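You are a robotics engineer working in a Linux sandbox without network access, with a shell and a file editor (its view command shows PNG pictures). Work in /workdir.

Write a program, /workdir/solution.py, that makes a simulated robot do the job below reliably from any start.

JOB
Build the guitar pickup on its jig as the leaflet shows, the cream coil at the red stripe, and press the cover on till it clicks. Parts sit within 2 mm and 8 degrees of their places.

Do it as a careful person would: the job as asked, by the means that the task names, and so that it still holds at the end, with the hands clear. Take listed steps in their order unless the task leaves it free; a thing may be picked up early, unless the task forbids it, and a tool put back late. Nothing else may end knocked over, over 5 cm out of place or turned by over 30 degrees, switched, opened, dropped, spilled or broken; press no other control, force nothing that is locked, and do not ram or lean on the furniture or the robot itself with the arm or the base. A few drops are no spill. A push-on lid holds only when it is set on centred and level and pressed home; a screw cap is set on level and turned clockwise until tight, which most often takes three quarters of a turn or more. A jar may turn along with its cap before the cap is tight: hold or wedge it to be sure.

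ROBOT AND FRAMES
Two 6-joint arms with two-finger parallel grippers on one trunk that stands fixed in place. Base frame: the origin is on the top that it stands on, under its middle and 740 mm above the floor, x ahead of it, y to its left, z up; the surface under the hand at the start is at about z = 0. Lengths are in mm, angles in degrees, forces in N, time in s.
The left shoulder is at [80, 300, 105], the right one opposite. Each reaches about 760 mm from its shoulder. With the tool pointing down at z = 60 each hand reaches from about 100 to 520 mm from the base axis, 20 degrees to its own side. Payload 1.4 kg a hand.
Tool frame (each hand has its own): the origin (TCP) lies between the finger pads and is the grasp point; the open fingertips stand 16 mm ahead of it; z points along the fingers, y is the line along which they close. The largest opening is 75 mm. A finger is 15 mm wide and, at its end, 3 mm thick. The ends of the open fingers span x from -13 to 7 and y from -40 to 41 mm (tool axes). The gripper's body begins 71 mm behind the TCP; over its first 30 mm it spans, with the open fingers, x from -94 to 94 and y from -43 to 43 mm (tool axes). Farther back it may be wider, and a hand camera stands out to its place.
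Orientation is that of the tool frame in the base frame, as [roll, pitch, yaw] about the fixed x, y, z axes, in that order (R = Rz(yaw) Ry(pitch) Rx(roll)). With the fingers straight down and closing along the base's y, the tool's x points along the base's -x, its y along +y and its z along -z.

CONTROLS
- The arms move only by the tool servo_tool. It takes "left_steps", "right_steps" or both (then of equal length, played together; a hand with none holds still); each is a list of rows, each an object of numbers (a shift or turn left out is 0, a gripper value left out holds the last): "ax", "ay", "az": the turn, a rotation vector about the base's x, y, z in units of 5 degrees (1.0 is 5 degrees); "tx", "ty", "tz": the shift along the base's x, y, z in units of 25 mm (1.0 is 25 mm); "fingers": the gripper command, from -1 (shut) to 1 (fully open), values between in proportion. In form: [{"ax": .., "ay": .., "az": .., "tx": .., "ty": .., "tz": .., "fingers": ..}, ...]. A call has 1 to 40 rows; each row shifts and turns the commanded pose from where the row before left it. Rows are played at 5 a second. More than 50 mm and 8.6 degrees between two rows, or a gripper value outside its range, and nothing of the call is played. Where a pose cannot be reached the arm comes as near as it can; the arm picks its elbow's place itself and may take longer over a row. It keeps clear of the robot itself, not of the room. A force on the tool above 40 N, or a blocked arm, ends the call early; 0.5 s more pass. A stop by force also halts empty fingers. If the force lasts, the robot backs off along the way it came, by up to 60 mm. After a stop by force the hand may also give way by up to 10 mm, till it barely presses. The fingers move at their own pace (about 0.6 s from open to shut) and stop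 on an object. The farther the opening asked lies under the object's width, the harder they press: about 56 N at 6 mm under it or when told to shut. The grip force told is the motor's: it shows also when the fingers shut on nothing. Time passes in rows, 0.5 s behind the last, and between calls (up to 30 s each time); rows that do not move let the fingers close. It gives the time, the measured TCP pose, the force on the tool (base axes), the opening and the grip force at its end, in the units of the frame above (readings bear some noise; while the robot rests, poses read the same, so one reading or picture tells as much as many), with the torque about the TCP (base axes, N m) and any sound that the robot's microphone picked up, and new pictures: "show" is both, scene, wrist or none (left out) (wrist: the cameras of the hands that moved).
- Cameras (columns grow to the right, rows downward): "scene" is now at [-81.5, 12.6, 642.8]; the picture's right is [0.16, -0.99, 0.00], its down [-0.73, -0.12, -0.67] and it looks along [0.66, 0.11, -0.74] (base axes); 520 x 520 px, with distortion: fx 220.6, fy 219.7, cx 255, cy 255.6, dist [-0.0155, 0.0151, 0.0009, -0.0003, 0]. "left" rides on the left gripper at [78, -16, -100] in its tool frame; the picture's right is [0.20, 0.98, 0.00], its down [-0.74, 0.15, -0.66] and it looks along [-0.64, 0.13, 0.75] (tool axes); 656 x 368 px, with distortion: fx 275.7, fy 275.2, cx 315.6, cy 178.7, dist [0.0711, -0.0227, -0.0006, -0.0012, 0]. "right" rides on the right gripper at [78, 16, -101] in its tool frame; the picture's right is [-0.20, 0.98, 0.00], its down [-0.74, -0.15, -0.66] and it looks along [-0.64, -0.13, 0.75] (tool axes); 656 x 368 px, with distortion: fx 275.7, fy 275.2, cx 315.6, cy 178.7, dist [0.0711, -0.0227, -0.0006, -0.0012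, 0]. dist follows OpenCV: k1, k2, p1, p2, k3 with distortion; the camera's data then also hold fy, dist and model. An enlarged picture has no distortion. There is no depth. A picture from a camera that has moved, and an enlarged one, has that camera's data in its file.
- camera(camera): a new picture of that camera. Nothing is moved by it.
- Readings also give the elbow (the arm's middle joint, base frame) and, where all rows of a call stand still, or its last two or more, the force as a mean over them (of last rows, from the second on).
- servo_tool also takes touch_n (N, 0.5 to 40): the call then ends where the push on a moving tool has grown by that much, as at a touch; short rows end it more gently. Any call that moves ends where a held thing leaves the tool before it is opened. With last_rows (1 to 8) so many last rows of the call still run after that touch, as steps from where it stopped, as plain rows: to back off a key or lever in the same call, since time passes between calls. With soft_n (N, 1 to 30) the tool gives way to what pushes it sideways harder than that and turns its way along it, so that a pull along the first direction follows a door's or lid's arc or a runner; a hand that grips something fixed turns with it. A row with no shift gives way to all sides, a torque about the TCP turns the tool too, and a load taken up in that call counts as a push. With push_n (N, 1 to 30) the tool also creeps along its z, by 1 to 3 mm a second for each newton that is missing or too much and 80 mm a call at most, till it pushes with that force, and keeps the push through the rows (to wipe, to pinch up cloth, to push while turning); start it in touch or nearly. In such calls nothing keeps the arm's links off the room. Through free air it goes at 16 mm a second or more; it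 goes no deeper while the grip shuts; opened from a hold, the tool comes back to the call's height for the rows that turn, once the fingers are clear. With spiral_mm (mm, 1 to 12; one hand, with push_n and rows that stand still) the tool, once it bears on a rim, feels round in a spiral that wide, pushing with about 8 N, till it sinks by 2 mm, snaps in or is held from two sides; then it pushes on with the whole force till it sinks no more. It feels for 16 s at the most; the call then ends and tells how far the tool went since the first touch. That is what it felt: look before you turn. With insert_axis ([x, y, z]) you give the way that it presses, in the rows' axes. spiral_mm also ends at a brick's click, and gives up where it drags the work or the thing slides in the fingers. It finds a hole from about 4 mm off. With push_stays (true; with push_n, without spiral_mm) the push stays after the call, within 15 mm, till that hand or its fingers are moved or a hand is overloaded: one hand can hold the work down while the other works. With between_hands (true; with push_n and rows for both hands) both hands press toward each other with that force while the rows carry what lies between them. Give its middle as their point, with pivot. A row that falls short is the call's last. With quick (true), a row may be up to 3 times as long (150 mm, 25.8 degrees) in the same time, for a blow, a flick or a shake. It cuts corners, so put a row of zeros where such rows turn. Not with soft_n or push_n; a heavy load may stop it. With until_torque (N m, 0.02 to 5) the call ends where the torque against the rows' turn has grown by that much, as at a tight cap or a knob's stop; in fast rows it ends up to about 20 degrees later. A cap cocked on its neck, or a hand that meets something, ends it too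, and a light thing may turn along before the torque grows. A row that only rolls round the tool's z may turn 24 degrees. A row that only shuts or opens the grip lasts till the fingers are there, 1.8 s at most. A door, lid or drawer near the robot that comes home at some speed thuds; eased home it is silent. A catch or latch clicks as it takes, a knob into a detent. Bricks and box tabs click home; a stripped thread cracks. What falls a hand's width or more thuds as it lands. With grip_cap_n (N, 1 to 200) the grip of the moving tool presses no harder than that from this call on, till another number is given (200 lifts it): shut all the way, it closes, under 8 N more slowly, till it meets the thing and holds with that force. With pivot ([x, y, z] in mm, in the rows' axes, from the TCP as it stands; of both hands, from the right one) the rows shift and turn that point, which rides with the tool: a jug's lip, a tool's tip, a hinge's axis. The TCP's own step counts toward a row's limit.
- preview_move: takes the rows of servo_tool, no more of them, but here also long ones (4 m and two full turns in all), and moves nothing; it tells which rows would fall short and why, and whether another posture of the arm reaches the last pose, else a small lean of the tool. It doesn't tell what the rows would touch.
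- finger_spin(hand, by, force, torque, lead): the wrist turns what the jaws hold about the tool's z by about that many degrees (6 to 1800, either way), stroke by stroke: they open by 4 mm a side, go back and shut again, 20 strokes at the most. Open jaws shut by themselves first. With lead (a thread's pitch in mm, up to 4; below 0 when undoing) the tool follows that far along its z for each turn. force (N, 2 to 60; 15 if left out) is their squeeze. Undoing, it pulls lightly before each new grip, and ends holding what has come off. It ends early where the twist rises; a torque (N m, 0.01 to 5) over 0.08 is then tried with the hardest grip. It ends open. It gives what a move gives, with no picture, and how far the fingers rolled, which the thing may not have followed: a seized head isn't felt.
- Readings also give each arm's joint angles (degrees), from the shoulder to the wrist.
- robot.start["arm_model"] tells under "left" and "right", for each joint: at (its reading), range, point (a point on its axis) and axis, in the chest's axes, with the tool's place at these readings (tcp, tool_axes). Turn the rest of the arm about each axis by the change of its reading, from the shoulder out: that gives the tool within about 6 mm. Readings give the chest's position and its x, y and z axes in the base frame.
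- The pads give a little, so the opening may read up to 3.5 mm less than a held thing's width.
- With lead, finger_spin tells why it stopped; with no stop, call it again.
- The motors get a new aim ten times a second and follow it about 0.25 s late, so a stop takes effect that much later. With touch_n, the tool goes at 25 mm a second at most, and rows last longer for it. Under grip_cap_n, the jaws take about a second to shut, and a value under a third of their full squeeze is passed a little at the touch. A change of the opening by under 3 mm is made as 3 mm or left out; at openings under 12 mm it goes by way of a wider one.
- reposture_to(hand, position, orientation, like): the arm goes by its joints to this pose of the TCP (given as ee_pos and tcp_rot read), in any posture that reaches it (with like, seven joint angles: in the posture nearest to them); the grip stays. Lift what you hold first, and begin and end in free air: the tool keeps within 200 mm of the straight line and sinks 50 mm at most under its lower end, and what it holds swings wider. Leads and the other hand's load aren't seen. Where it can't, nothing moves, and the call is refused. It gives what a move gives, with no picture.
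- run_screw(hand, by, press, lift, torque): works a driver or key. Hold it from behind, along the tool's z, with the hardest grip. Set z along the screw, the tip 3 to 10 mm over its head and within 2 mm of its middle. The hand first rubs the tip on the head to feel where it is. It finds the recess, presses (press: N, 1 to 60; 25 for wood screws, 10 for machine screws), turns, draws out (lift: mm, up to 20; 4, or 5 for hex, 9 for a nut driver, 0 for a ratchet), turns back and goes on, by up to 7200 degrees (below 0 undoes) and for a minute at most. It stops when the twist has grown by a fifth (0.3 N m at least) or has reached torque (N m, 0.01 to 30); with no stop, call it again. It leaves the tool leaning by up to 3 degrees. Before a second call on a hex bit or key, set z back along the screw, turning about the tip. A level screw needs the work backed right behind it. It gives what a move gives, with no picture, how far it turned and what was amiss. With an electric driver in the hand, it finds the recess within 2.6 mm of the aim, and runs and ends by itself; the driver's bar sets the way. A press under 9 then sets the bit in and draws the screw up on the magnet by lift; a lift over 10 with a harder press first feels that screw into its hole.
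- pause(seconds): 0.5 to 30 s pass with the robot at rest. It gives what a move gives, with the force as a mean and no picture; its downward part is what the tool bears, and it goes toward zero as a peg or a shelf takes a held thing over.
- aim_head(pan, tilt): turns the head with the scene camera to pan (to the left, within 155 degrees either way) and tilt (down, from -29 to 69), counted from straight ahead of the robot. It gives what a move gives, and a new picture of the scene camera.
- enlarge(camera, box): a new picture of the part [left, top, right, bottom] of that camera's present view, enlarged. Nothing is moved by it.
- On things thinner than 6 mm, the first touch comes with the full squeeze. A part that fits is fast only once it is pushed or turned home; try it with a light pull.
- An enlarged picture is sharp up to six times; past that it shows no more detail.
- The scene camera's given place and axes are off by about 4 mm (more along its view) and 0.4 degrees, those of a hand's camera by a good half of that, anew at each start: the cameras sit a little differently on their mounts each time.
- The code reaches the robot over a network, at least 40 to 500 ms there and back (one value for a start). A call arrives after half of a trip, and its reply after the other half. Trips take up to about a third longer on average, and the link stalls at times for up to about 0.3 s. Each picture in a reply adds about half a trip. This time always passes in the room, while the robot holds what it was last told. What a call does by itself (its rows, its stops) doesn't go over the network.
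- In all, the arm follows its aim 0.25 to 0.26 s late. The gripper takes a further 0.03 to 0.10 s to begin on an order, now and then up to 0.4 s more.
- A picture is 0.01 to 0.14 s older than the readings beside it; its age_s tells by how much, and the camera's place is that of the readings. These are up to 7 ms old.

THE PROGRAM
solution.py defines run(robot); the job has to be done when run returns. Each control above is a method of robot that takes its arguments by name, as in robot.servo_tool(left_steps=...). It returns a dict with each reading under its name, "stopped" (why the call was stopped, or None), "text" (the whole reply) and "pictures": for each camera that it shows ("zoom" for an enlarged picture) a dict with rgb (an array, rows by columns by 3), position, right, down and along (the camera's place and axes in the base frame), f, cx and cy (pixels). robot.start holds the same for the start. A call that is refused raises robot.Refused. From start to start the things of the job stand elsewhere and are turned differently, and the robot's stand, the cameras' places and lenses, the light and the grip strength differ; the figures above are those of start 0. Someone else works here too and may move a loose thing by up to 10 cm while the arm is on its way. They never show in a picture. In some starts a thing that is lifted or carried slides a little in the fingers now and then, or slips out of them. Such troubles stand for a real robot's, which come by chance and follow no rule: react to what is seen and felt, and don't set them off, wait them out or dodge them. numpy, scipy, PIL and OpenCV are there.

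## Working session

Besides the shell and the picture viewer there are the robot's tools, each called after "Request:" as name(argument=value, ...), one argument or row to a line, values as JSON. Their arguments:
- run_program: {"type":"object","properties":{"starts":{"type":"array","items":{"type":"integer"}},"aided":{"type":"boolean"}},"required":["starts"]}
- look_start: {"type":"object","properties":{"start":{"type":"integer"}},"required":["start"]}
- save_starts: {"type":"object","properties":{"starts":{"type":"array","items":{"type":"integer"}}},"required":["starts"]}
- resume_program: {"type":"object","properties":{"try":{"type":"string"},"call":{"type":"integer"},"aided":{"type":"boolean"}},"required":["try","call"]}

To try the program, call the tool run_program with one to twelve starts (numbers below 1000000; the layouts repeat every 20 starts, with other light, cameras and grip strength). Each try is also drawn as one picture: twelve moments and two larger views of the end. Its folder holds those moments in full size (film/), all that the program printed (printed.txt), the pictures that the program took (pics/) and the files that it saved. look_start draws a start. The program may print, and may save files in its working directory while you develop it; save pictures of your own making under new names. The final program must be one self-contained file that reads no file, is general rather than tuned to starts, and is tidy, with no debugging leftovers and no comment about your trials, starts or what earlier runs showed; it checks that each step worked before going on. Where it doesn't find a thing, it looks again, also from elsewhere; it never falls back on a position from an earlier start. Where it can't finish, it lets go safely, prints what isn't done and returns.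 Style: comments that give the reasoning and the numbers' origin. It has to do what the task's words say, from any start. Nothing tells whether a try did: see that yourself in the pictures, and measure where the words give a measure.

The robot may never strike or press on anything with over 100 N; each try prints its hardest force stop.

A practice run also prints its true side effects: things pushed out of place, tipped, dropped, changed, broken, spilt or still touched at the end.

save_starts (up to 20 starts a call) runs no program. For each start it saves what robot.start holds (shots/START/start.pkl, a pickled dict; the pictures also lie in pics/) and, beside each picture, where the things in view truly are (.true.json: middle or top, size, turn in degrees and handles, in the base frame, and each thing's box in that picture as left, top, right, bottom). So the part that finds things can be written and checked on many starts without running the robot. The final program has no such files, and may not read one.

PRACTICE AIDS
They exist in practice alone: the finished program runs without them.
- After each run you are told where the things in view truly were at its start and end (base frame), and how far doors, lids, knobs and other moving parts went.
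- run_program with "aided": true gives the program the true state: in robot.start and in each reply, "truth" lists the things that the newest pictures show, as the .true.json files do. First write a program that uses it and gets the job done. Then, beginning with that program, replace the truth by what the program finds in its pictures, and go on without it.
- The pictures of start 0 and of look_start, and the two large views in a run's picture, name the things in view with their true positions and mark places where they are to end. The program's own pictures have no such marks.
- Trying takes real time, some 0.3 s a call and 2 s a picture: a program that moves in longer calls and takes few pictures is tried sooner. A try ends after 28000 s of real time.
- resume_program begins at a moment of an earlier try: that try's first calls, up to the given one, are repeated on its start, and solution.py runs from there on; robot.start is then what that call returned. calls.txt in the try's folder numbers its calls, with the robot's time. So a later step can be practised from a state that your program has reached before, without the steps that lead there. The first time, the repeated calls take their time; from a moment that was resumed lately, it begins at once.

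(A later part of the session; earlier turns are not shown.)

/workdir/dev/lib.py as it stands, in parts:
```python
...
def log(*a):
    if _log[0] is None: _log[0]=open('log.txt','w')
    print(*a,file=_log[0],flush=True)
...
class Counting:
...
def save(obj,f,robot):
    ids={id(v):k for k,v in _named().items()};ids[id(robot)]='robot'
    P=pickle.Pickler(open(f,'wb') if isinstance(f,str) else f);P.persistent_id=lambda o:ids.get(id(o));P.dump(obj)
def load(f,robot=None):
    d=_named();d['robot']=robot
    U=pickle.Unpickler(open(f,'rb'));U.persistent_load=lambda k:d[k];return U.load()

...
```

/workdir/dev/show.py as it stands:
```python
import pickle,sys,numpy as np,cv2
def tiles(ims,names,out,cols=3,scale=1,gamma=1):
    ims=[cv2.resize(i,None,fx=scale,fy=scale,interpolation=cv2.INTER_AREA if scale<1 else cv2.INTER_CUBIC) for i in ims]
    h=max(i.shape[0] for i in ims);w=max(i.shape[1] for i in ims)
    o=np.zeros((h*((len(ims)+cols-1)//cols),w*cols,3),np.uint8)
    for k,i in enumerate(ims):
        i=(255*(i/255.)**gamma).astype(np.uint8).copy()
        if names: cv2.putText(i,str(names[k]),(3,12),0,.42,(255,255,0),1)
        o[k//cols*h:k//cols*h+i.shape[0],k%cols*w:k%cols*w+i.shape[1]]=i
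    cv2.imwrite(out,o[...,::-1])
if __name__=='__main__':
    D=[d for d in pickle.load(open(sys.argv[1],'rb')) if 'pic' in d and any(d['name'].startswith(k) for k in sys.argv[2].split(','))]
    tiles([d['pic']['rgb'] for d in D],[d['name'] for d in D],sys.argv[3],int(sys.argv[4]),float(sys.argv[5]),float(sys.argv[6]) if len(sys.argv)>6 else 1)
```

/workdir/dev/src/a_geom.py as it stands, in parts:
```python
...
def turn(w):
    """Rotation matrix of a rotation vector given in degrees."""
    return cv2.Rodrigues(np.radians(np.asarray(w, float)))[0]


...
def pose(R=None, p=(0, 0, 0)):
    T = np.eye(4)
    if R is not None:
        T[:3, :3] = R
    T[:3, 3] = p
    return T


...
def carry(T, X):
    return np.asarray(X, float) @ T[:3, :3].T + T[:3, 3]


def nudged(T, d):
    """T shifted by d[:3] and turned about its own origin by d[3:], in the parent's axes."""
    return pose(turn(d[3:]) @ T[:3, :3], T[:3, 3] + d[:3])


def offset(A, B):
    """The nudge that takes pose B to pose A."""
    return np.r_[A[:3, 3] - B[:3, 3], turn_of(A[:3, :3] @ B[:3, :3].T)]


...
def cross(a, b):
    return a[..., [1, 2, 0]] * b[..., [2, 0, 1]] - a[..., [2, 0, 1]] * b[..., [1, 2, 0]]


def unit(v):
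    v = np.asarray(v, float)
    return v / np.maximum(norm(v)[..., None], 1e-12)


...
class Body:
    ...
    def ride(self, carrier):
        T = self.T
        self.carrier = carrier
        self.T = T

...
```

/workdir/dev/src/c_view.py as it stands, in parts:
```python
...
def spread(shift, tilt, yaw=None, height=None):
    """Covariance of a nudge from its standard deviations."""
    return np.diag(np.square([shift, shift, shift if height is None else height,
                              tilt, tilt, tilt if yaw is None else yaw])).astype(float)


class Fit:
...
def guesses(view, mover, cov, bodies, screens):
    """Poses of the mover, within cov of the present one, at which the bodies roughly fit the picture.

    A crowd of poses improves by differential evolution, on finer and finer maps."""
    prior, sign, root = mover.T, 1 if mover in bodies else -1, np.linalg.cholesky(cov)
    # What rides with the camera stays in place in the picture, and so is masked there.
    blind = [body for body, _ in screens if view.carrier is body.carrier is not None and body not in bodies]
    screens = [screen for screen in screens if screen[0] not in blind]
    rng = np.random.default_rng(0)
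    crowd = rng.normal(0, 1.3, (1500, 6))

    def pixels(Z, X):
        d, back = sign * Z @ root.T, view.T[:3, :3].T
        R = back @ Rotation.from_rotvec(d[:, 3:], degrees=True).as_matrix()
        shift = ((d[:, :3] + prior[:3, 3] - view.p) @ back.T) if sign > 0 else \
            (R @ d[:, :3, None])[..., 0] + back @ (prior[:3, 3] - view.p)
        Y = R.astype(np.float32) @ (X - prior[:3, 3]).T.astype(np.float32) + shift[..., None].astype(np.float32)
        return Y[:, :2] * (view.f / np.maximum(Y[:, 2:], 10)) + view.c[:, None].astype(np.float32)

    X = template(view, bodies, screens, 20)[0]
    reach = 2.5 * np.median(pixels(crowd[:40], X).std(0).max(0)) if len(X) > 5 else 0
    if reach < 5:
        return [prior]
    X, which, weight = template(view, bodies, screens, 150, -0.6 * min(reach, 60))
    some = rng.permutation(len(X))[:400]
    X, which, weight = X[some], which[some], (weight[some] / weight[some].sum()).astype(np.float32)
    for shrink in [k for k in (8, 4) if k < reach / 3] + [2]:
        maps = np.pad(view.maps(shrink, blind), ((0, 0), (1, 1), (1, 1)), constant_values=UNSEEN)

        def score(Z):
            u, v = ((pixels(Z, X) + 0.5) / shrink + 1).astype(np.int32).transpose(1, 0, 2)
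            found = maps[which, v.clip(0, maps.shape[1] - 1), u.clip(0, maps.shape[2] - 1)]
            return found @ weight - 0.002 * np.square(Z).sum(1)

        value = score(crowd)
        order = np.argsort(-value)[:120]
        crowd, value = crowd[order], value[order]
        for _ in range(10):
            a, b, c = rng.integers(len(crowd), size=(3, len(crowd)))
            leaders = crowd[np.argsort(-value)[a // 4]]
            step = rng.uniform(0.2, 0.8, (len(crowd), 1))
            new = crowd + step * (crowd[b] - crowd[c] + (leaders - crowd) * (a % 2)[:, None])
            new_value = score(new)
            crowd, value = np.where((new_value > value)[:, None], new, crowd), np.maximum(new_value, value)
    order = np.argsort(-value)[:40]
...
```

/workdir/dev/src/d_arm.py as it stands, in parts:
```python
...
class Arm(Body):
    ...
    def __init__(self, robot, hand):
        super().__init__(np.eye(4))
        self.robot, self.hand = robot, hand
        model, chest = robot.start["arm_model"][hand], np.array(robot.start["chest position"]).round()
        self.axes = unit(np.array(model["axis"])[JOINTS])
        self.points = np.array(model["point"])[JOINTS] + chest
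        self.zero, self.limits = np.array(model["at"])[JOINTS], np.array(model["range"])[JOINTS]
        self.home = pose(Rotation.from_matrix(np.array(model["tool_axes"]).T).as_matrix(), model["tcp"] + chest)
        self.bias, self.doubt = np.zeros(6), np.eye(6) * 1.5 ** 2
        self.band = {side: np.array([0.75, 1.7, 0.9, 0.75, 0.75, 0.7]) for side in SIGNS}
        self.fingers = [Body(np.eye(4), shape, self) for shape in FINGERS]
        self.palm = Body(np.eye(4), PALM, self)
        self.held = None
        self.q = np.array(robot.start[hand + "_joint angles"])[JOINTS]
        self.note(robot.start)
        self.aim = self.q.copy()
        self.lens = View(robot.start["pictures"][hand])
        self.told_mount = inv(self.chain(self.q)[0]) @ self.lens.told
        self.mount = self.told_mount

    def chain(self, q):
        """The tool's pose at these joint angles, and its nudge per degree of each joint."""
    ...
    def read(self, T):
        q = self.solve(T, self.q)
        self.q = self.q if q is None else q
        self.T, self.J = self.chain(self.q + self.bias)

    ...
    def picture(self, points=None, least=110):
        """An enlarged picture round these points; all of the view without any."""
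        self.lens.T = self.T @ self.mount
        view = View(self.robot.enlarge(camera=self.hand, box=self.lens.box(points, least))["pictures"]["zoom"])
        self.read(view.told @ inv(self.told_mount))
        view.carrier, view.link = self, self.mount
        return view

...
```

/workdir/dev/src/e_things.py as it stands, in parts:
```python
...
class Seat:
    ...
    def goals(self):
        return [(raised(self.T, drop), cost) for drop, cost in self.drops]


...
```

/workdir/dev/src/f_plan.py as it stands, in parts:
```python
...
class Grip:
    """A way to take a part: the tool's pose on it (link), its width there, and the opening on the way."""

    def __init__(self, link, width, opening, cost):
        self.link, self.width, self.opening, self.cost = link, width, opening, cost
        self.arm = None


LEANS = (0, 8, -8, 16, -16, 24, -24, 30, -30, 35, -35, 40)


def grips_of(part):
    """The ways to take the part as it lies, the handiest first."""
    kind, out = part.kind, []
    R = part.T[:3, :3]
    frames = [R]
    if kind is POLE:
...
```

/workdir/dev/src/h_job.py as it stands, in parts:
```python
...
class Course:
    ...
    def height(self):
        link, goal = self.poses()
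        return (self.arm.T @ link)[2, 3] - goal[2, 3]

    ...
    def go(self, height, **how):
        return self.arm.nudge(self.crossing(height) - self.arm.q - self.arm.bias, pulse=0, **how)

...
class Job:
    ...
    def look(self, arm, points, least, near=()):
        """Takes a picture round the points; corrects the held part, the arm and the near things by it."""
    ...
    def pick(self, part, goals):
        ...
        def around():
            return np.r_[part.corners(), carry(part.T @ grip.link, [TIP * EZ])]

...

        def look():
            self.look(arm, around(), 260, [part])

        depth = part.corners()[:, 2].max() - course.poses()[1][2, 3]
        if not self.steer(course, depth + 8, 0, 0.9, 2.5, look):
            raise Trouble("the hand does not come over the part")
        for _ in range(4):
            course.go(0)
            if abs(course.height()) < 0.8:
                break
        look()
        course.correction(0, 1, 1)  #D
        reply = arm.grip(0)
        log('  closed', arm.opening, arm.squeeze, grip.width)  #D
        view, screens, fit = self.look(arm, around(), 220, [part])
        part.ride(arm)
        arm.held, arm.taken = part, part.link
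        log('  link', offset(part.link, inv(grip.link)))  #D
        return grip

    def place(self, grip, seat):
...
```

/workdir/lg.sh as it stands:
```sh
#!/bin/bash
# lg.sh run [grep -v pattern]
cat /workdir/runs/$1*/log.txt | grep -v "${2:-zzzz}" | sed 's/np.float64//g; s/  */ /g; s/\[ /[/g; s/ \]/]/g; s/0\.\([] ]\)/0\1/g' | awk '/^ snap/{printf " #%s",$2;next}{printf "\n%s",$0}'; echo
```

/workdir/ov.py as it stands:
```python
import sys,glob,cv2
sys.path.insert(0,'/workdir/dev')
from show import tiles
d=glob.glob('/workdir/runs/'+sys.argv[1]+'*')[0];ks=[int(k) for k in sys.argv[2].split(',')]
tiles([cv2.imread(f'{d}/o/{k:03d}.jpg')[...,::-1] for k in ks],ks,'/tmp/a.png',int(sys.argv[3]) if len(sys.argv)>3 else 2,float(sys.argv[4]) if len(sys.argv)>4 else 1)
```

```bash
cd /workdir; ./lg.sh 017_start0 'nudge\|held' | cut -c1-150
```

```text
mount left [-1.77 0.03 0.27 -0.1 -0.1 0.04] [(0.64), (0.62)]
mount right [-3.38 -1.33 3.62 -0.04 -0.13 0.08] [(0.65), (0.66)]
== 0 baseplate call 4 t 1.9
grip left cost 0.0 36.0 43.0 tool [-1. -0 0 0 0 -1.]
 look 0 dbias [0.54 1.48 -1.13 1.76 -0.31 -1.79] coil_board 0.93/171 #1
 look 260 dbias [0.01 0.09 -0.03 -0 -0.02 0.04] coil_board 0.86/60 #2
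 found [-0.05 -0.02 0.21 0.04 0.03 0.03] 0.74 270 #3
 error [4.18 6.08 1.18 -1.94 3.02] h 25.8 miss 8.38
 error [4.65 6.06 1.3 -2.05 2.98] h 34.9 miss 8.66
 error [0.49 0.49 -0.63 -0.55 0.32] h 33.4 miss 0.85
 look 260 dbias [0.13 -0.02 0.04 -0.02 0.04 0.02] coil_board 0.85/72 baseplate 0.75/266 #4
 error [0.06 0.83 -0.72 -0.44 0.41] h 33.3 miss 1.00
 error [0.83 0.91 -1. -0.62 0.55] h 21.1 miss 1.47
 error [0.86 1.3 -0.9 -0.64 0.58] h 26.1 miss 1.81
 look 260 dbias [-0.15 -0.01 -0 0.02 0.05 0.02] coil_board 0.82/59 baseplate 0.73/270 #5
 error [0.36 0.04 -1.08 -0.56 0.36] h 26.2 miss 0.66
 look 260 dbias [-0.01 -0.04 -0.1 -0.01 0.1 0.02] coil_board 0.81/49 baseplate 0.70/281 #6
 error [0.31 -0.09 -1.11 -0.5 0.35] h 0.9 miss 1.27
 closed 35.3 55.9 36.0
 look 220 dbias [0.02 0.06 -0.06 0.04 0.03 0.01] coil_board 0.83/49 baseplate 0.69/250 #7
 link [-0.07 -0.2 0.93 0.66 1.06 -0.4]
 look 0 dbias [-1.49 -0.06 0.32 -0.1 0.46 -1.41] jig 0.71/185 pole_board 0.89/60 #8
 error [-7.03 -8.98 0.27 1.31 -0.63] h 18.3 miss 17.58
 error [1.46 0.03 -0.09 -0.08 -0.06] h 24.9 miss 2.24
 error [0.58 0.57 0.01 0.22 -0.04] h 11.6 miss 1.26
 look 200 dbias [0.01 -0.07 0.15 0.04 0.14 -0.18] jig 0.70/156 #9
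 error [1.34 -0.98 -0.24 0.01 0.21] h 11.4 miss 2.57
 error [0.89 -0.95 -0.11 -0.03 0.19] h 14.7 miss 2.01
 look 200 dbias [0.07 -0.04 0.05 0.01 0.02 -0.01] jig 0.66/152 #10
 error [1.68 -1.41 -0.27 -0.02 0.21] h 14.7 miss 3.38
 error [-0.83 1.37 0.33 0.42 0.24] h 14.8 miss 2.50
 look 200 dbias [0.14 0.01 -0.1 -0.08 -0.08 0.06] jig 0.69/167 #11
 error [-0.21 1.97 0.49 0.46 0.31] h 14.9 miss 3.09
 error [0 -0.1 -0.02 0.44 0.29] h 14.9 miss 0.41
 look 200 dbias [0.02 0.02 -0.01 -0.06 0.02 0.01] jig 0.77/158 #12
 error [0.38 -0.3 -0.24 0.4 0.27] h 15.0 miss 0.83
 look 200 dbias [-0.05 -0 -0.09 -0.07 0.05 0] jig 0.79/150 #13
 error [0.25 -0.55 -0.79 -0.03 0.28] h 0.5 miss 1.01
 look 200 dbias [0.05 0.08 0.06 0.12 -0.06 0.01] jig 0.80/199 baseplate 0.73/261 #14
 placed [-0.11 0.26 -0.01 0 -0.03 -0.31]
== 1 magnet call 35 t 46.5
grip left cost 0.0 12.3 19.3 tool [1. 0 0 0 0 -1.]
 look 0 dbias [0.31 0.07 -0.43 0 -0.47 0.65] jig 0.85/121 pole_board 0.41/4 coil_board 0.93/211 #15
 look 260 dbias [0.04 0.1 -0.01 0.01 -0 -0.07] coil_board 0.80/120 #16
 found [-0.07 -0.04 0.15 0.08 -0.14 0.14] 0.9 158 #17
 error [0.58 2.71 -0.09 -0.26 -0.5] h 32.6 miss 3.09
 error [-0.7 -0.14 -1.24 0.04 -0.38] h 12.7 miss 0.95
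 look 260 dbias [-0.08 -0.04 -0.04 0.01 0.02 -0.03] coil_board 0.77/106 magnet 0.91/128 #18
 error [-0.55 -1.09 -1.28 0.07 -0.33] h 13.1 miss 1.46
 error [-0.87 0.02 -0.86 0.01 -0.33] h 12.8 miss 1.03
 look 260 dbias [0.01 0.05 -0.03 0.02 -0 -0.01] coil_board 0.78/107 magnet 0.89/130 #19
 error [-0.18 -0.16 -1.06 -0.13 -0.33] h 13.0 miss 0.53
 look 260 dbias [0.03 -0.05 -0.09 0.05 -0.02 0.02] coil_board 0.78/98 magnet 0.78/153 #20
 error [-0.35 -0.13 -0.96 -0.07 -0.79] h 0.5 miss 1.09
 closed 11.2 56.4 12.3
 look 220 dbias [0.06 0.02 -0.01 0.03 0.01 0.01] coil_board 0.83/79 magnet 0.79/101 #21
 link [-0.05 -0.17 0.43 -0.02 -1.06 0.36]
 look 0 dbias [-0.58 0.07 0.3 0.19 0.27 -0.62] jig 0.73/202 pole_board 0.74/83 baseplate 0.71/187 #22
 error [-0.41 -5.38 0.21 0.86 0.27] h 22.2 miss 5.43
 error [0.95 -1.07 0.47 -0.41 -0.28] h 19.8 miss 1.49
 error [-0.46 0.16 0.77 -0.14 -0.26] h 14.2 miss 0.70
 look 200 dbias [0.04 -0.08 0.09 -0.17 0.09 0.02] jig 0.79/174 baseplate 0.65/182 #23
 error [-0 -0.21 0.82 -0.43 -0.45] h 14.5 miss 0.66
 error [0.68 -0.95 0.19 -1. -0.46] h 14.5 miss 2.09
 error [-0.63 0.45 -0.13 -0.18 0.06] h 6.0 miss 1.31
 look 200 dbias [0.13 -0.12 0.1 -0.15 0.07 0.02] jig 0.78/176 baseplate 0.66/189 #24
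 error [0.42 0.39 -0.25 -0.09 0.42] h 6.3 miss 1.04
 error [-0.23 0.97 -0.11 -0.05 0.42] h 6.3 miss 1.70
 look 200 dbias [0.02 -0.03 0.06 -0.03 0.01 0.02] jig 0.79/177 baseplate 0.67/188 #25
 error [0.42 0.34 -0.22 -0.02 0.48] h 6.2 miss 1.00
 error [-0.45 0.52 -0.31 0.18 0.48] h 6.2 miss 1.24
 look 200 dbias [0.01 -0.02 0.01 -0.01 0.01 0.02] jig 0.80/177 baseplate 0.67/185 #26
 error [-0.11 -0.25 -0.47 0.16 0.48] h 6.3 miss 0.68
 look 200 dbias [-0.09 -0 -0.05 -0.01 0.08 -0] jig 0.79/172 baseplate 0.68/188 #27
 error [0.1 -0.32 -0.6 0.04 0.58] h -0.1 miss 0.75
 look 200 dbias [-0.02 0.01 0.1 0.04 -0.03 0] jig 0.82/187 baseplate 0.70/236 magnet 0.84/125 #28
 placed [-0.15 0.3 -0.02 0.01 0.02 -0.49]
== end call 62 t 76.5
```

```bash
cd /workdir; python3 - <<'E'
p='dev/src/d_arm.py';s=open(p).read()
s=s.replace('''        self.read(view.told @ inv(self.told_mount))
''','''        log('   told', offset(inv(self.chain(self.q)[0]) @ view.told @ inv(self.told_mount), np.eye(4)))  #D
        self.read(view.told @ inv(self.told_mount))
''')
open(p,'w').write(s)
E
cat > solution.py <<'E'
import sys; sys.path.insert(0,'/workdir/dev')
from lib import *
def run(robot):
    robot=Counting(robot)
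    job,seats=load('/workdir/runs/017_start0/send.pkl',robot);robot.n=62
    for k,seat in enumerate(seats[:9]):
        if seat.part: continue
        log('==',k,seat.name,'call',robot.n,'t',robot.t);save((job,seats),f's{k}.pkl',robot)
        part=[t for t in job.things if t.kind is seat.kind and t.colour==seat.colour and not any(s.part is t for s in seats)][0]
        try:
            grip=job.pick(part,seat.goals());job.place(grip,seat)
        except Trouble as e: log('TROUBLE',e);break
    log('== end call',robot.n,'t',robot.t);save((job,seats),f'send.pkl',robot)
E
```

```text
(no output)
```

Request:
resume_program(
  try="017_start0",
  call=62,
  aided=true,
)

```text
start 0: the program ran to its end; ended at 119 s after 36 calls; force stops 0; side effects: hb spacer is still touched; picture: runs/018_start0/film.png
truly, at the start (base frame, mm): pickup baseplate middle [350.0, 325.0, 29.0], turned -90.0 degrees; bar magnet middle [350.0, 240.0, 23.0], turned -90.0 degrees; maple spacer middle [300.0, 240.0, 23.0], turned -90.0 degrees; maple spacer middle [255.0, 240.0, 23.0], turned -90.0 degrees; cream coil bobbin middle [230.0, 359.0, 18.0], turned -18.0 degrees; black coil bobbin middle [400.0, 349.0, 6.0], turned -90.0 degrees; gold pole piece middle [397.0, -208.0, 9.0], turned -20.0 degrees; open pickup cover middle [374.0, -106.0, 22.0], turned -91.0 degrees; blue mini plug middle [374.0, -288.0, 5.0], turned 90.0 degrees; blue mini plug middle [374.0, -322.0, 5.0], turned 90.0 degrees; blue mini plug middle [374.0, -252.0, 5.0], turned 90.0 degrees; blue harness lead middle [449.0, -270.0, 2.0]; blue mini plug middle [374.0, -358.0, 5.0], turned 90.0 degrees; blue harness lead middle [449.0, -340.0, 2.0]; coil parts board middle [305.0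, 285.0, 14.0], turned -90.0 degrees; blue mini plug middle [374.0, -392.0, 5.0], turned 90.0 degrees
truly, at the end (base frame, mm): pickup baseplate middle [300.0, 80.0, 33.0], turned 90.0 degrees; bar magnet middle [301.0, 81.0, 36.0], turned -90.0 degrees; maple spacer middle [286.0, 81.0, 36.0], turned -90.0 degrees; maple spacer middle [255.0, 240.0, 23.0], turned -86.0 degrees; cream coil bobbin middle [230.0, 359.0, 18.0], turned -18.0 degrees; black coil bobbin middle [400.0, 349.0, 6.0], turned -90.0 degrees; open pickup cover middle [374.0, -106.0, 22.0], turned -91.0 degrees; coil parts board middle [305.0, 285.0, 14.0], turned -90.0 degrees; pickup jig middle [300.0, 80.0, 16.0], turned -90.0 degrees; red mini plug middle [374.0, 412.0, 5.0], turned 90.0 degrees; yellow scrap tray middle [265.0, -432.0, 13.0], turned -90.0 degrees; red mini plug middle [374.0, 448.0, 5.0], turned 90.0 degrees; red mini plug middle [374.0, 482.0, 5.0], turned 90.0 degrees; red harness lead middle [449.0, 430.0, 2.0]; red mini plug middle [374.0, 518.0, 5.0], turned 90.0 degrees; blue mini plug middle [374.0, -428.0, 5.0], turned 90.0 degrees
```

```bash
cd /workdir; ./lg.sh 018_start0 'nudge\|held\|told\|error\|look' | cut -c1-150;  ./lg.sh 018_start0 | grep told | head -20
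```

```text
== 2 spacer call 62 t 0
grip left cost 0.7 4.0 11.0 tool [1. 0 0 0 0 -1.] #1 #2
 found [-0.12 0.02 0.13 -0.11 0.24 0.04] 0.88 195 #3 #4 #5 #6
 closed 2.9 55.9 4.0 #7
 link [0.25 -0.14 1.19 1.09 -0.74 -0.12] #8 #9 #10 #11 #12 #13
 placed [-0.38 0.31 -0 -0.01 -0 0.12]
== 3 spacer call 88 t 107.2
grip left cost 0.0 4.0 11.0 tool [1. 0 0 0 0 -1.] #14 #15
 found [2.03 0.02 0.02 -0.1 -0 4.66] 0.32 168 #16 #17 #18
 closed 2.9 56.3 4.0 #19
 link [-1.35 1.3 0.7 0.93 -0.43 0.69]
TROUBLE no way to set it down
== end call 98 t 119.1
 told [0.51 -0.31 0.09 0.03 0.15 -0.04]
 told [-0 0 -0 -0 -0 0]
 told [0.63 -0.24 -0.02 -0.01 0.05 0]
 told [0.88 -0.52 0.11 -0.03 0.11 -0.08]
 told [0.6 -0.07 -0.11 -0.03 0.08 -0.1]
 told [0.6 -0.15 -0.12 -0.02 0.07 -0.02]
 told [0.58 -0.43 -0.15 -0.03 0.07 -0.02]
 told [0.35 0.2 -0.02 -0.05 -0.03 -0]
 told [0.47 -0.61 -0.02 -0.02 0.11 -0.06]
 told [0.59 -0.53 -0.11 0.02 0.09 -0]
 told [0.45 -0.38 0.23 0 0.07 -0.06]
 told [0.56 -0.36 0.11 -0.05 0.16 -0.08]
 told [0.62 -0.45 -0.01 0.05 0.08 0.05]
 told [-0.01 -0.03 0 -0 0 0.02]
 told [0.46 -0.78 0.08 0.05 0.08 -0.03]
 told [0.31 -0.49 -0.02 -0.01 0.11 -0.05]
 told [0.37 -0.47 -0.04 0.03 0.05 -0.05]
```

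```bash
cd /workdir; python3 ov.py 018_start0 7,12,13,15,16,19
```

```text
(no output)
```

View /tmp/a.png

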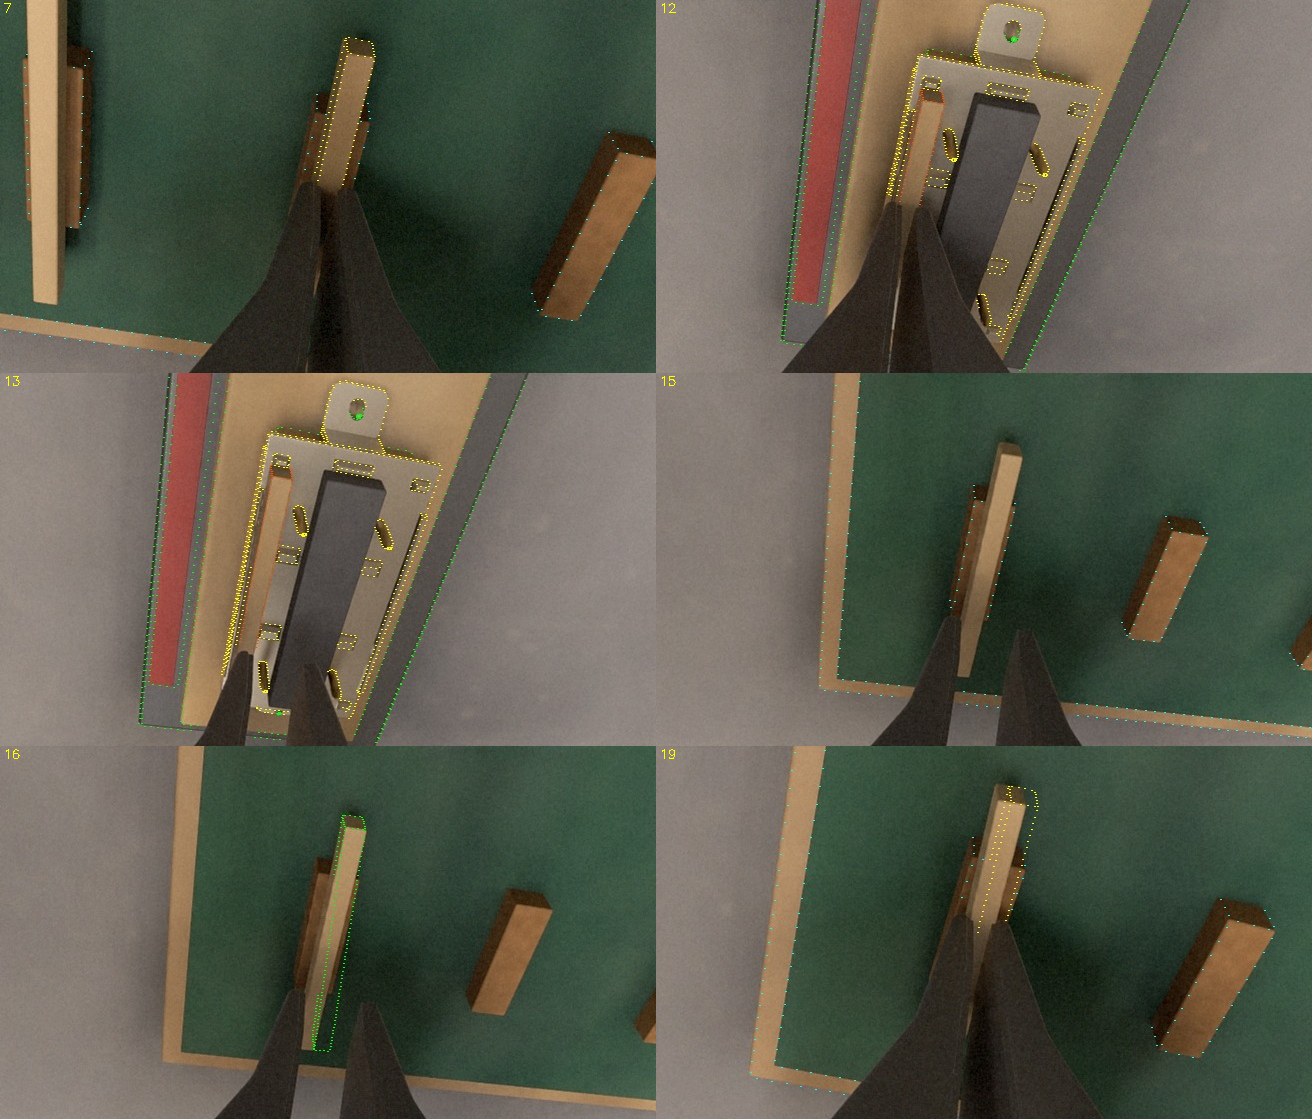

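```bash
cd /workdir; python3 - <<'E'
p='dev/src/c_view.py';s=open(p).read()
s=s.replace('''    crowd = rng.normal(0, 1.3, (1500, 6))
''','''    crowd = np.zeros((1, 6))
''')
s=s.replace("pixels(crowd[:40], X).std(0).max(0)) if","pixels(rng.normal(0, 1.3, (40, 6)), X).std(0).max(0)) if")
s=s.replace('''        value = score(crowd)
        order = np.argsort(-value)[:120]
''','''        crowd = np.r_[crowd[:70], rng.normal(0, 1, (1200, 6)) * rng.uniform(0.5, 1.6, (1200, 1))]
        value = score(crowd)
        order = np.argsort(-value)[:120]
''')
open(p,'w').write(s)

p='dev/src/d_arm.py';s=open(p).read()
s=s.replace('''        log('   told', offset(inv(self.chain(self.q)[0]) @ view.told @ inv(self.told_mount), np.eye(4)))  #D
''','''        # Where the camera is told to sit on the hand is averaged, for each reading is noisy by 0.3 mm.
        self.pictures += 1
        told = inv(self.chain(self.q)[0]) @ view.told
        self.told_mount = nudged(self.told_mount, offset(told, self.told_mount) / min(self.pictures + 1, 25))
''')
s=s.replace('''        self.held = None
''','''        self.held, self.taken, self.pictures = None, None, 0
''')
open(p,'w').write(s)

p='dev/src/f_plan.py';s=open(p).read()
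s=s.replace('''    """A way to take a part: the tool's pose on it (link), its width there, and the opening on the way."""

    def __init__(self, link, width, opening, cost):
        self.link, self.width, self.opening, self.cost = link, width, opening, cost
        self.arm = None
''','''    """A way to take a part: the tool's pose on it (link), its width there, and the opening on the way."""

    def __init__(self, link, width, opening, cost):
        self.link, self.width, self.opening, self.cost = link, width, opening, cost
        self.arm = None

    def settled(self, part, link):
        """The part's pose in the tool, once the closing pads have centred it and turned it to lie flat."""
        R, middle = link[:3, :3], carry(link, part.kind.middle)
        if part.kind is POLE:
            R = turn(np.degrees(cross(R[:, 2], unit(R[:, 2] * [1, 0, 1])))) @ R
        elif self.width < 60:   # a coil's round ends leave it as it is
            R = turn(np.degrees(cross(R @ self.link[:3, 1], EY))) @ R
        return pose(R, middle * [1, 0, 1] - R @ part.kind.middle)
''')
open(p,'w').write(s)

p='dev/src/h_job.py';s=open(p).read()
s=s.replace('''        view, screens, fit = self.look(arm, around(), 220, [part])
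        part.ride(arm)
''','''        part.T = arm.T @ grip.settled(part, inv(arm.T) @ part.T)
        part.cov = spread(0.4, 1.0, 1.0, 0.2)
        view, screens, fit = self.look(arm, around(), 200, [part])
        part.ride(arm)
''')
s=s.replace('''            course.go(0)
            if abs(course.height()) < 0.8:''','''            course.go(-0.2)
            if abs(course.height() + 0.2) < 0.8:''')
open(p,'w').write(s)
E
cat > solution.py <<'E'
import sys; sys.path.insert(0,'/workdir/dev')
from lib import *
def run(robot):
    robot=Counting(robot)
    job,seats=load('/workdir/runs/018_start0/s3.pkl',robot);robot.n=88
    for a in job.arms: a.pictures=0
    for k,seat in enumerate(seats[:9]):
        if seat.part: continue
        log('==',k,seat.name,'call',robot.n,'t',robot.t);save((job,seats),f's{k}.pkl',robot)
        part=[t for t in job.things if t.kind is seat.kind and t.colour==seat.colour and not any(s.part is t for s in seats)][0]
        try:
            grip=job.pick(part,seat.goals());job.place(grip,seat)
        except Trouble as e: log('TROUBLE',e);break
    log('== end call',robot.n,'t',robot.t);save((job,seats),f'send.pkl',robot)
E
tail -3 runs/018_start0/calls.txt
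```

```text
96 117.7 s enlarge
97 119.1 s servo_tool
98 119.2 s enlarge
```

Request:
resume_program(
  try="018_start0",
  call=88,
  aided=true,
)

```text
start 0: the program ran to its end; ended at 352 s after 179 calls; force stops 0; side effects: none; picture: runs/019_start0/film.png
truly, at the start (base frame, mm): pickup baseplate middle [350.0, 325.0, 29.0], turned -90.0 degrees; bar magnet middle [350.0, 240.0, 23.0], turned -90.0 degrees; maple spacer middle [300.0, 240.0, 23.0], turned -90.0 degrees; maple spacer middle [255.0, 240.0, 23.0], turned -90.0 degrees; cream coil bobbin middle [230.0, 359.0, 18.0], turned -18.0 degrees; black coil bobbin middle [400.0, 349.0, 6.0], turned -90.0 degrees; gold pole piece middle [397.0, -208.0, 9.0], turned -20.0 degrees; open pickup cover middle [374.0, -106.0, 22.0], turned -91.0 degrees; blue mini plug middle [374.0, -288.0, 5.0], turned 90.0 degrees; blue mini plug middle [374.0, -322.0, 5.0], turned 90.0 degrees; blue mini plug middle [374.0, -252.0, 5.0], turned 90.0 degrees; blue harness lead middle [449.0, -270.0, 2.0]; blue mini plug middle [374.0, -358.0, 5.0], turned 90.0 degrees; blue harness lead middle [449.0, -340.0, 2.0]; coil parts board middle [305.0, 285.0, 14.0], turned -90.0 degrees; blue mini plug middle [374.0, -392.0, 5.0], turned 90.0 degrees
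truly, at the end (base frame, mm): pickup baseplate middle [300.0, 80.0, 33.0], turned 90.0 degrees; bar magnet middle [300.0, 81.0, 36.0], turned -90.0 degrees; maple spacer middle [286.0, 80.0, 36.0], turned -90.0 degrees; cream coil bobbin middle [309.0, 81.0, 45.0], turned -89.0 degrees; black coil bobbin middle [263.0, 78.0, 22.0], turned -89.0 degrees; silver pole piece middle [309.0, 106.0, 42.0], turned 8.0 degrees; silver pole piece middle [309.0, 96.0, 42.0], turned -162.0 degrees; silver pole piece middle [309.0, 85.0, 42.0], turned 30.0 degrees; silver pole piece middle [319.0, -144.0, 14.0], turned 107.0 degrees; gold pole piece middle [207.0, -83.0, 9.0], turned 9.0 degrees; gold pole piece middle [223.0, -45.0, 21.0], turned 30.0 degrees; open pickup cover middle [374.0, -106.0, 22.0], turned -91.0 degrees; pickup jig middle [300.0, 80.0, 16.0], turned -90.0 degrees; coil parts board middle [305.0, 285.0, 14.0], turned -90.0 degrees; pole piece board middle [305.0, -125.0, 10.0], turned -90.0 degrees; yellow scrap tray middle [265.0, -432.0, 13.0], turned -90.0 degrees
```

```bash
cd /workdir; ./lg.sh 019_start0 'nudge\|held\|told\|error\|look' | cut -c1-190
```

```text
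== 3 spacer call 88 t 0
grip left cost 0.0 4.0 11.0 tool [1. 0 0 0 0 -1.] #1 #2
 found [0.06 -0.03 0.11 -0.07 0.28 0.05] 0.92 152 #3 #4 #5 #6
 closed 3.1 55.8 4.0 #7
 link [-0.84 -0.05 0.19 0.02 -0.12 -0.19] #8 #9 #10 #11 #12 #13 #14 #15
 placed [0.11 -0.2 -0.01 -0 0.03 -0.12]
== 4 cream coil call 119 t 142.7
grip left cost 0.0 66.7 73.7 tool [-0.95 0.31 0 0 0 -1.] #16 #17
 found [0.07 0.39 0.3 -0.35 -0.17 -0.27] 0.9 317 #18 #19 #20 #21 #22
 closed 65.3 56.2 66.7 #23
 link [-1.44 -0.22 0.86 0.23 -0.25 0.48] #24 #25 #26 #27 #28
 placed [0.14 0.18 0.07 0.01 0.06 -0.09]
== 5 black coil call 146 t 179.1
grip left cost 0.0 66.7 73.7 tool [-0 1. 0 0 0 -1.] #29 #30
 found [0.88 -1.09 0.21 0.01 -0.58 0.16] 0.49 219 #31 #32 #33
 closed 65.3 55.7 66.7 #34
 link [0.68 0.09 2.36 1.21 0.29 0.43] #35 #36 #37 #38
 placed [-0.03 -0.23 0 0.01 0.07 -0.07]
== 6 silver pole call 169 t 211.4
grip left cost 0.0 4.76 11.76 tool [1. 0 0 0 0 -1.] #39 #40
 found [0.35 -0.17 -0.01 -0.11 0.02 0.07] 0.81 92 #41 #42 #43 #44
 closed 3.1 55.9 4.76 #45
 link [-0.36 -0.11 -0.42 0.35 0.79 0.5] #46 #47 #48 #49 #50 #51 #52 #53 #54
 placed [0.01 -0.12 -0.02 0.02 0.03 0.02]
== 7 silver pole call 205 t 256.5
grip right cost 0.0 4.76 11.76 tool [-0.5 0.87 0 0 0 -1.] #55 #56
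 found [0.53 0.05 0.04 -0 0.06 0.01] 0.84 92 #57 #58 #59
 closed 3.2 56.0 4.76 #60
 link [1.73 0.03 0.31 0.2 1.91 0.03] #61 #62 #63 #64 #65 #66 #67 #68 #69
 placed [-0.09 -0.16 -0.02 0.01 0.01 -0.08]
== 8 silver pole call 239 t 303.9
grip left cost 0.0 4.76 11.76 tool [-0 -1. 0 0 0 -1.] #70 #71
 found [-0.28 -0.18 0 0.01 0.1 0.04] 0.72 93 #72 #73 #74 #75
 closed 3.2 56.3 4.76 #76
 link [1.24 0.18 -0.01 0.07 1.03 0.12] #77 #78 #79 #80 #81 #82
 placed [-0.24 -0.14 -0.02 0.02 0.04 0.04]
== end call 267 t 351.5
```

```bash
cd /workdir; python3 ov.py 019_start0 31,34,35,36,37,38,45,53; ./lg.sh 019_start0 | awk '/== 5/,/== 7/' | cut -c1-150
```

```text
== 5 black coil call 146 t 179.1
grip left cost 0.0 66.7 73.7 tool [-0 1. 0 0 0 -1.]
 look 0 dbias [0.8 -1.39 0.06 0.48 -1.14 0.88] coil_board 0.96/138 #29
 look 260 dbias [0.01 -0.09 0.07 -0.01 -0.05 0] coil_board 0.93/83 #30
 found [0.88 -1.09 0.21 0.01 -0.58 0.16] 0.49 219 #31
 error [2.08 5.43 0.62 -0.9 -0.34] h 39.3 miss 6.48
 nudge [0 2.77 0 -0.58 1.6 0] got [-0.02 2.54 -0.02 -0.5 1.55 0.07] 
 error [0.24 0.2 -0.98 -0.52 -0.44] h 24.7 miss 0.60
 nudge [0 1.23 0 0 0 -0] got [-0.02 0.8 0.09 0.01 -0.05 -0.13] 
 error [0.72 0.2 -0.93 -0.56 -0.33] h 19.7 miss 0.95
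 look 260 dbias [0.08 -0.09 0.22 -0.36 0 0.03] coil_board 0.93/77 bobbin 0.55/218 #32
 error [-0.14 0.28 -1.07 -0.2 -0.29] h 19.2 miss 0.57
 nudge [0 3.4 0 0 0 0] got [-0.06 2.88 0.11 0.01 -0.02 -0.07] 
 nudge [0 0.46 0 0 0 0] got [0.05 0.09 -0.1 0.11 0.01 0.05] 
 nudge [0 0.44 0 0 0 0] got [0 0.02 -0.03 0.01 0 0] 
 nudge [0 0.44 0 0 0 0] got [-0.04 -0.03 0.05 -0.02 0 0.06] 
 look 260 dbias [0.09 -0.04 0.03 -0.08 0.02 0.03] coil_board 0.93/75 bobbin 0.55/217 #33
 error [-0.16 0.38 -1.13 -0.11 -0.33] h 2.2 miss 1.22
 closed 65.3 55.7 66.7
 look 200 dbias [0.05 0.03 0.02 0.03 0.01 0.01] coil_board 0.96/55 bobbin 0.53/202 #34
 link [0.68 0.09 2.36 1.21 0.29 0.43]
 held [0.19 -0.04 0.14 -0.01 -3.58 -0.15] 0.59 299
 look 0 dbias [-1.08 1.38 -0.12 -0.3 1.13 -1.02] jig 0.77/189 pole_board 0.79/138 coil_board 0.78/373 baseplate 0.59/172 #35
 error [-8.33 -6.83 0.16 5.21 0.3] h 7.3 miss 19.85
 nudge [0 -1.37 0 0 0 0] got [0.01 -1.8 -0.04 -0.02 -0.1 -0.03] 
 error [-8.3 -6.38 0.26 5.17 0.34] h 16.9 miss 19.31
 nudge [0 3.96 -3.87 4.41 -3.02 0.4] got [-0.02 4.78 -3.84 4.33 -2.95 0.2] 
 error [-0.37 -0.35 0.14 0.22 0.07] h 10.1 miss 0.95
 held [0.26 -0.06 0.15 0.28 -2.99 -0.2] 0.42 298
 look 200 dbias [-0.08 -0.03 -0.07 -0.05 0 0.01] jig 0.72/127 baseplate 0.48/127 #36
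 error [-0.32 -0.22 0.43 -0.18 -0.03] h 10.5 miss 0.76
 nudge [0 2.31 0 0 0 0] got [0.08 2.06 -0.03 0.11 -0.11 -0] 
 held [0.17 -0.09 0.01 0.09 -4.13 -0.24] 0.42 298
 look 200 dbias [-0.1 -0.09 -0.06 0.02 -0.06 0.02] jig 0.64/122 baseplate 0.43/100 #37
 error [0.23 -0.79 -0.3 0.14 -0.24] h 1.0 miss 0.90
 nudge [0 -4.23 0 0 0 0] got [-0.03 -3.86 -0.11 -0.06 -0.02 0] 
 look 200 dbias [0.08 0.06 0.15 0.03 0.03 -0.04] jig 0.74/142 baseplate 0.46/112 bobbin 0.29/288 #38
 placed [-0.03 -0.23 0 0.01 0.07 -0.07]
== 6 silver pole call 169 t 211.4
grip left cost 0.0 4.76 11.76 tool [1. 0 0 0 0 -1.]
 look 0 dbias [-0.16 0.42 -0.51 0.41 0.11 -0.13] pole_board 0.82/321 #39
 look 260 dbias [-0.01 0.05 -0.02 -0.01 -0.05 0.03] pole_board 0.76/234 #40
 found [0.35 -0.17 -0.01 -0.11 0.02 0.07] 0.81 92 #41
 error [0.82 -1.44 -0.03 -0.37 -0.56] h 25.6 miss 1.87
 nudge [0 1.57 0 -0.36 0 0] got [-0.03 1.64 0.45 -0.38 -0.1 0.08] 
 error [0.97 -1.44 0.19 -0.33 -0.67] h 12.1 miss 1.96
 nudge [0 -0.34 0 0 0 -0] got [-0.02 -0.1 0.38 -0.28 -0 -0.02] 
 error [0.99 -1.71 0.3 -0.27 -0.67] h 11.3 miss 2.22
 look 260 dbias [0.02 -0 0.04 0 0.04 -0.05] pole_board 0.73/203 pole 0.89/93 #42
 error [1.4 -2.2 0.18 -0.33 -0.56] h 11.1 miss 2.91
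 nudge [0 -0.49 0 0 0 0] got [-0.13 -0.44 0.21 -0.15 -0.12 -0.08] 
 error [0.94 -2.66 0.32 -0.39 -0.61] h 13.2 miss 3.15
 nudge [0 -0.24 0 -0.59 -0.2 0] got [-0.05 -0.04 0.06 -0.77 -0.08 0.08] 
 error [-0.93 0.05 1.04 -0.01 -0.74] h 12.9 miss 1.17
 look 260 dbias [0.12 0 -0.02 0.01 0.02 -0.04] pole_board 0.74/211 pole 0.85/93 #43
 error [0.06 0.3 0.9 -0.02 -0.53] h 12.9 miss 0.56
 nudge [0 1.87 0 0 0 0] got [0.07 1.8 0.32 -0.15 -0.01 -0.05] 
 nudge [0 -0.12 0 0 0 0] got [-0.02 0.06 -0.14 0.08 0 0.08] 
 look 260 dbias [-0.06 -0.02 -0.01 -0.01 0.04 -0.01] pole_board 0.72/186 pole 0.81/92 #44
 error [0.45 -0.28 0.87 0 -0.52] h -0.4 miss 1.04
 closed 3.1 55.9 4.76
 look 200 dbias [0.01 -0 -0.01 -0.03 0.01 -0.02] pole_board 0.62/113 pole 0.94/18 #45
 link [-0.36 -0.11 -0.42 0.35 0.79 0.5]
 held [0.02 -0 0.02 -0.03 0.21 0] 0.56 20
 look 0 dbias [0.38 -0.38 0.47 -0.31 -0.08 0.42] jig 0.74/186 pole_board 0.87/451 coil_board 0.88/144 bobbin 0.80/157 baseplate 0.60/143 #46
 error [3.52 2.7 0.61 0.18 0] h 33.6 miss 12.68
 nudge [0 0 0 -0.23 0.64 -2.81] got [0.03 0.1 -0.13 -0.07 0.89 -2.68] 
 error [-0.27 -0.56 -0.06 0.84 0] h 33.6 miss 1.84
 nudge [0 2.54 0 0 -0.18 0] got [0.07 3.07 0.18 -0.05 -0.17 -0.02] 
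 error [0.76 -0.2 0.07 0.74 0] h 17.0 miss 2.28
 held [-0.03 -0.06 -0 0.07 -0.21 -0] 0.89 21
 look 200 dbias [-0.18 0.09 -0.04 0 -0.08 -0.09] jig 0.76/122 pole_board 0.00/1 bobbin 0.91/139 baseplate 0.72/116 #47
 error [-0.05 -0.61 0.32 0.97 -0] h 16.8 miss 1.85
 nudge [0 -1.87 0 0 0 0] got [-0.12 -2.05 -0.13 0.01 -0.03 -0.05] 
 error [-0.86 -0.73 0.35 0.97 -0] h 28.0 miss 3.28
 nudge [0 1.45 0 0.05 -0.33 0] got [0.04 1.88 0.13 -0.02 -0.24 0.04] 
 error [0.21 -0.23 0.53 0.81 0] h 17.7 miss 1.07
 nudge [0 -1.7 0 0 0 0] got [0.06 -1.9 -0.11 0.01 0.05 0.06] 
 error [-0.02 0.25 0.51 0.86 0] h 28.0 miss 0.96
 held [-0.01 -0.04 0.01 0.01 0.18 -0] 0.71 21
 look 200 dbias [-0.05 -0.06 0.02 0.05 -0.09 -0.11] jig 0.75/135 pole_board 0.30/3 bobbin 0.94/165 baseplate 0.69/124 #48
 error [0.49 -0.21 0.2 0.49 -0] h 28.1 miss 1.55
 nudge [0 1.46 0 -0.1 0 0] got [0.08 1.76 0.01 -0.04 -0.04 0.03] 
 error [0.72 0.36 0.26 0.5 -0] h 18.9 miss 2.34
 held [0.02 -0.05 0.04 0.1 0.24 -0] 0.81 22
 look 200 dbias [-0.06 0.03 -0.01 -0.02 -0.04 -0.03] jig 0.79/120 pole_board 0.00/1 bobbin 0.94/155 baseplate 0.71/116 #49
 error [0.33 -0.06 0.24 0.38 -0] h 19.0 miss 1.01
 nudge [0 -0.3 0 -0.06 0 0] got [-0.11 -0.2 -0.04 -0.23 -0.03 0.01] 
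 error [-0.98 0.36 0.43 0.58 -0] h 20.0 miss 3.03
 held [0.03 -0.04 0.04 0.05 0.16 -0] 0.7 22
 look 200 dbias [0.01 -0.03 -0.03 -0.02 -0.05 -0.05] jig 0.78/125 pole_board 0.01/2 bobbin 0.93/166 baseplate 0.69/119 #50
 error [-0.73 0.79 0.48 0.67 -0] h 20.1 miss 3.11
 nudge [0 0 0 0.22 0 0] got [-0.04 0.05 -0.12 0.17 -0.02 0.02] 
 error [-0.58 0.52 0.4 0.53 -0] h 20.4 miss 2.26
 held [0.02 -0.04 0.04 0.02 0.29 -0] 0.67 22
 look 200 dbias [-0 -0 0.02 -0.01 -0.01 -0.02] jig 0.80/124 pole_board 0.01/1 bobbin 0.94/167 baseplate 0.70/121 #51
 error [-0.35 0.44 0.29 0.48 -0] h 20.2 miss 1.63
 nudge [0 0 0 0.11 0 0] got [-0.05 0.06 -0.06 0.13 -0.03 -0] 
 error [-0.21 0.09 0.23 0.37 -0] h 20.1 miss 0.70
 held [0.01 -0.04 0.03 0.02 0.31 -0] 0.63 22
 look 200 dbias [0.01 -0.01 0.01 -0.02 -0.01 -0.04] jig 0.80/127 pole_board 0.01/2 bobbin 0.94/167 baseplate 0.71/124 #52
 error [0.13 0.04 0.21 0.35 -0] h 20.2 miss 0.48
 nudge [0 1.59 0 0 0 0] got [0.04 1.51 -0.01 -0.01 -0.04 -0.07] 
 held [0 -0.01 0 -0.03 0.05 0] 0.89 6
 look 200 dbias [-0.01 -0.04 0.01 0.01 -0.02 -0.02] jig 0.81/114 pole_board 0.02/1 bobbin 0.94/149 baseplate 0.70/121 #53
 error [0.51 -0.44 -0.18 -0.13 -0] h 12.5 miss 0.71
 nudge [0 -4.28 0 0 0 0] got [-0.04 -4.47 -0.13 0.01 0.1 0.05] 
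 look 200 dbias [-0.04 0.04 0.11 -0.01 -0.05 -0.02] jig 0.78/138 pole_board 0.27/3 bobbin 0.94/180 baseplate 0.69/129 pole 0.62/36 #54
 placed [0.01 -0.12 -0.02 0.02 0.03 0.02]
== 7 silver pole call 205 t 256.5
```

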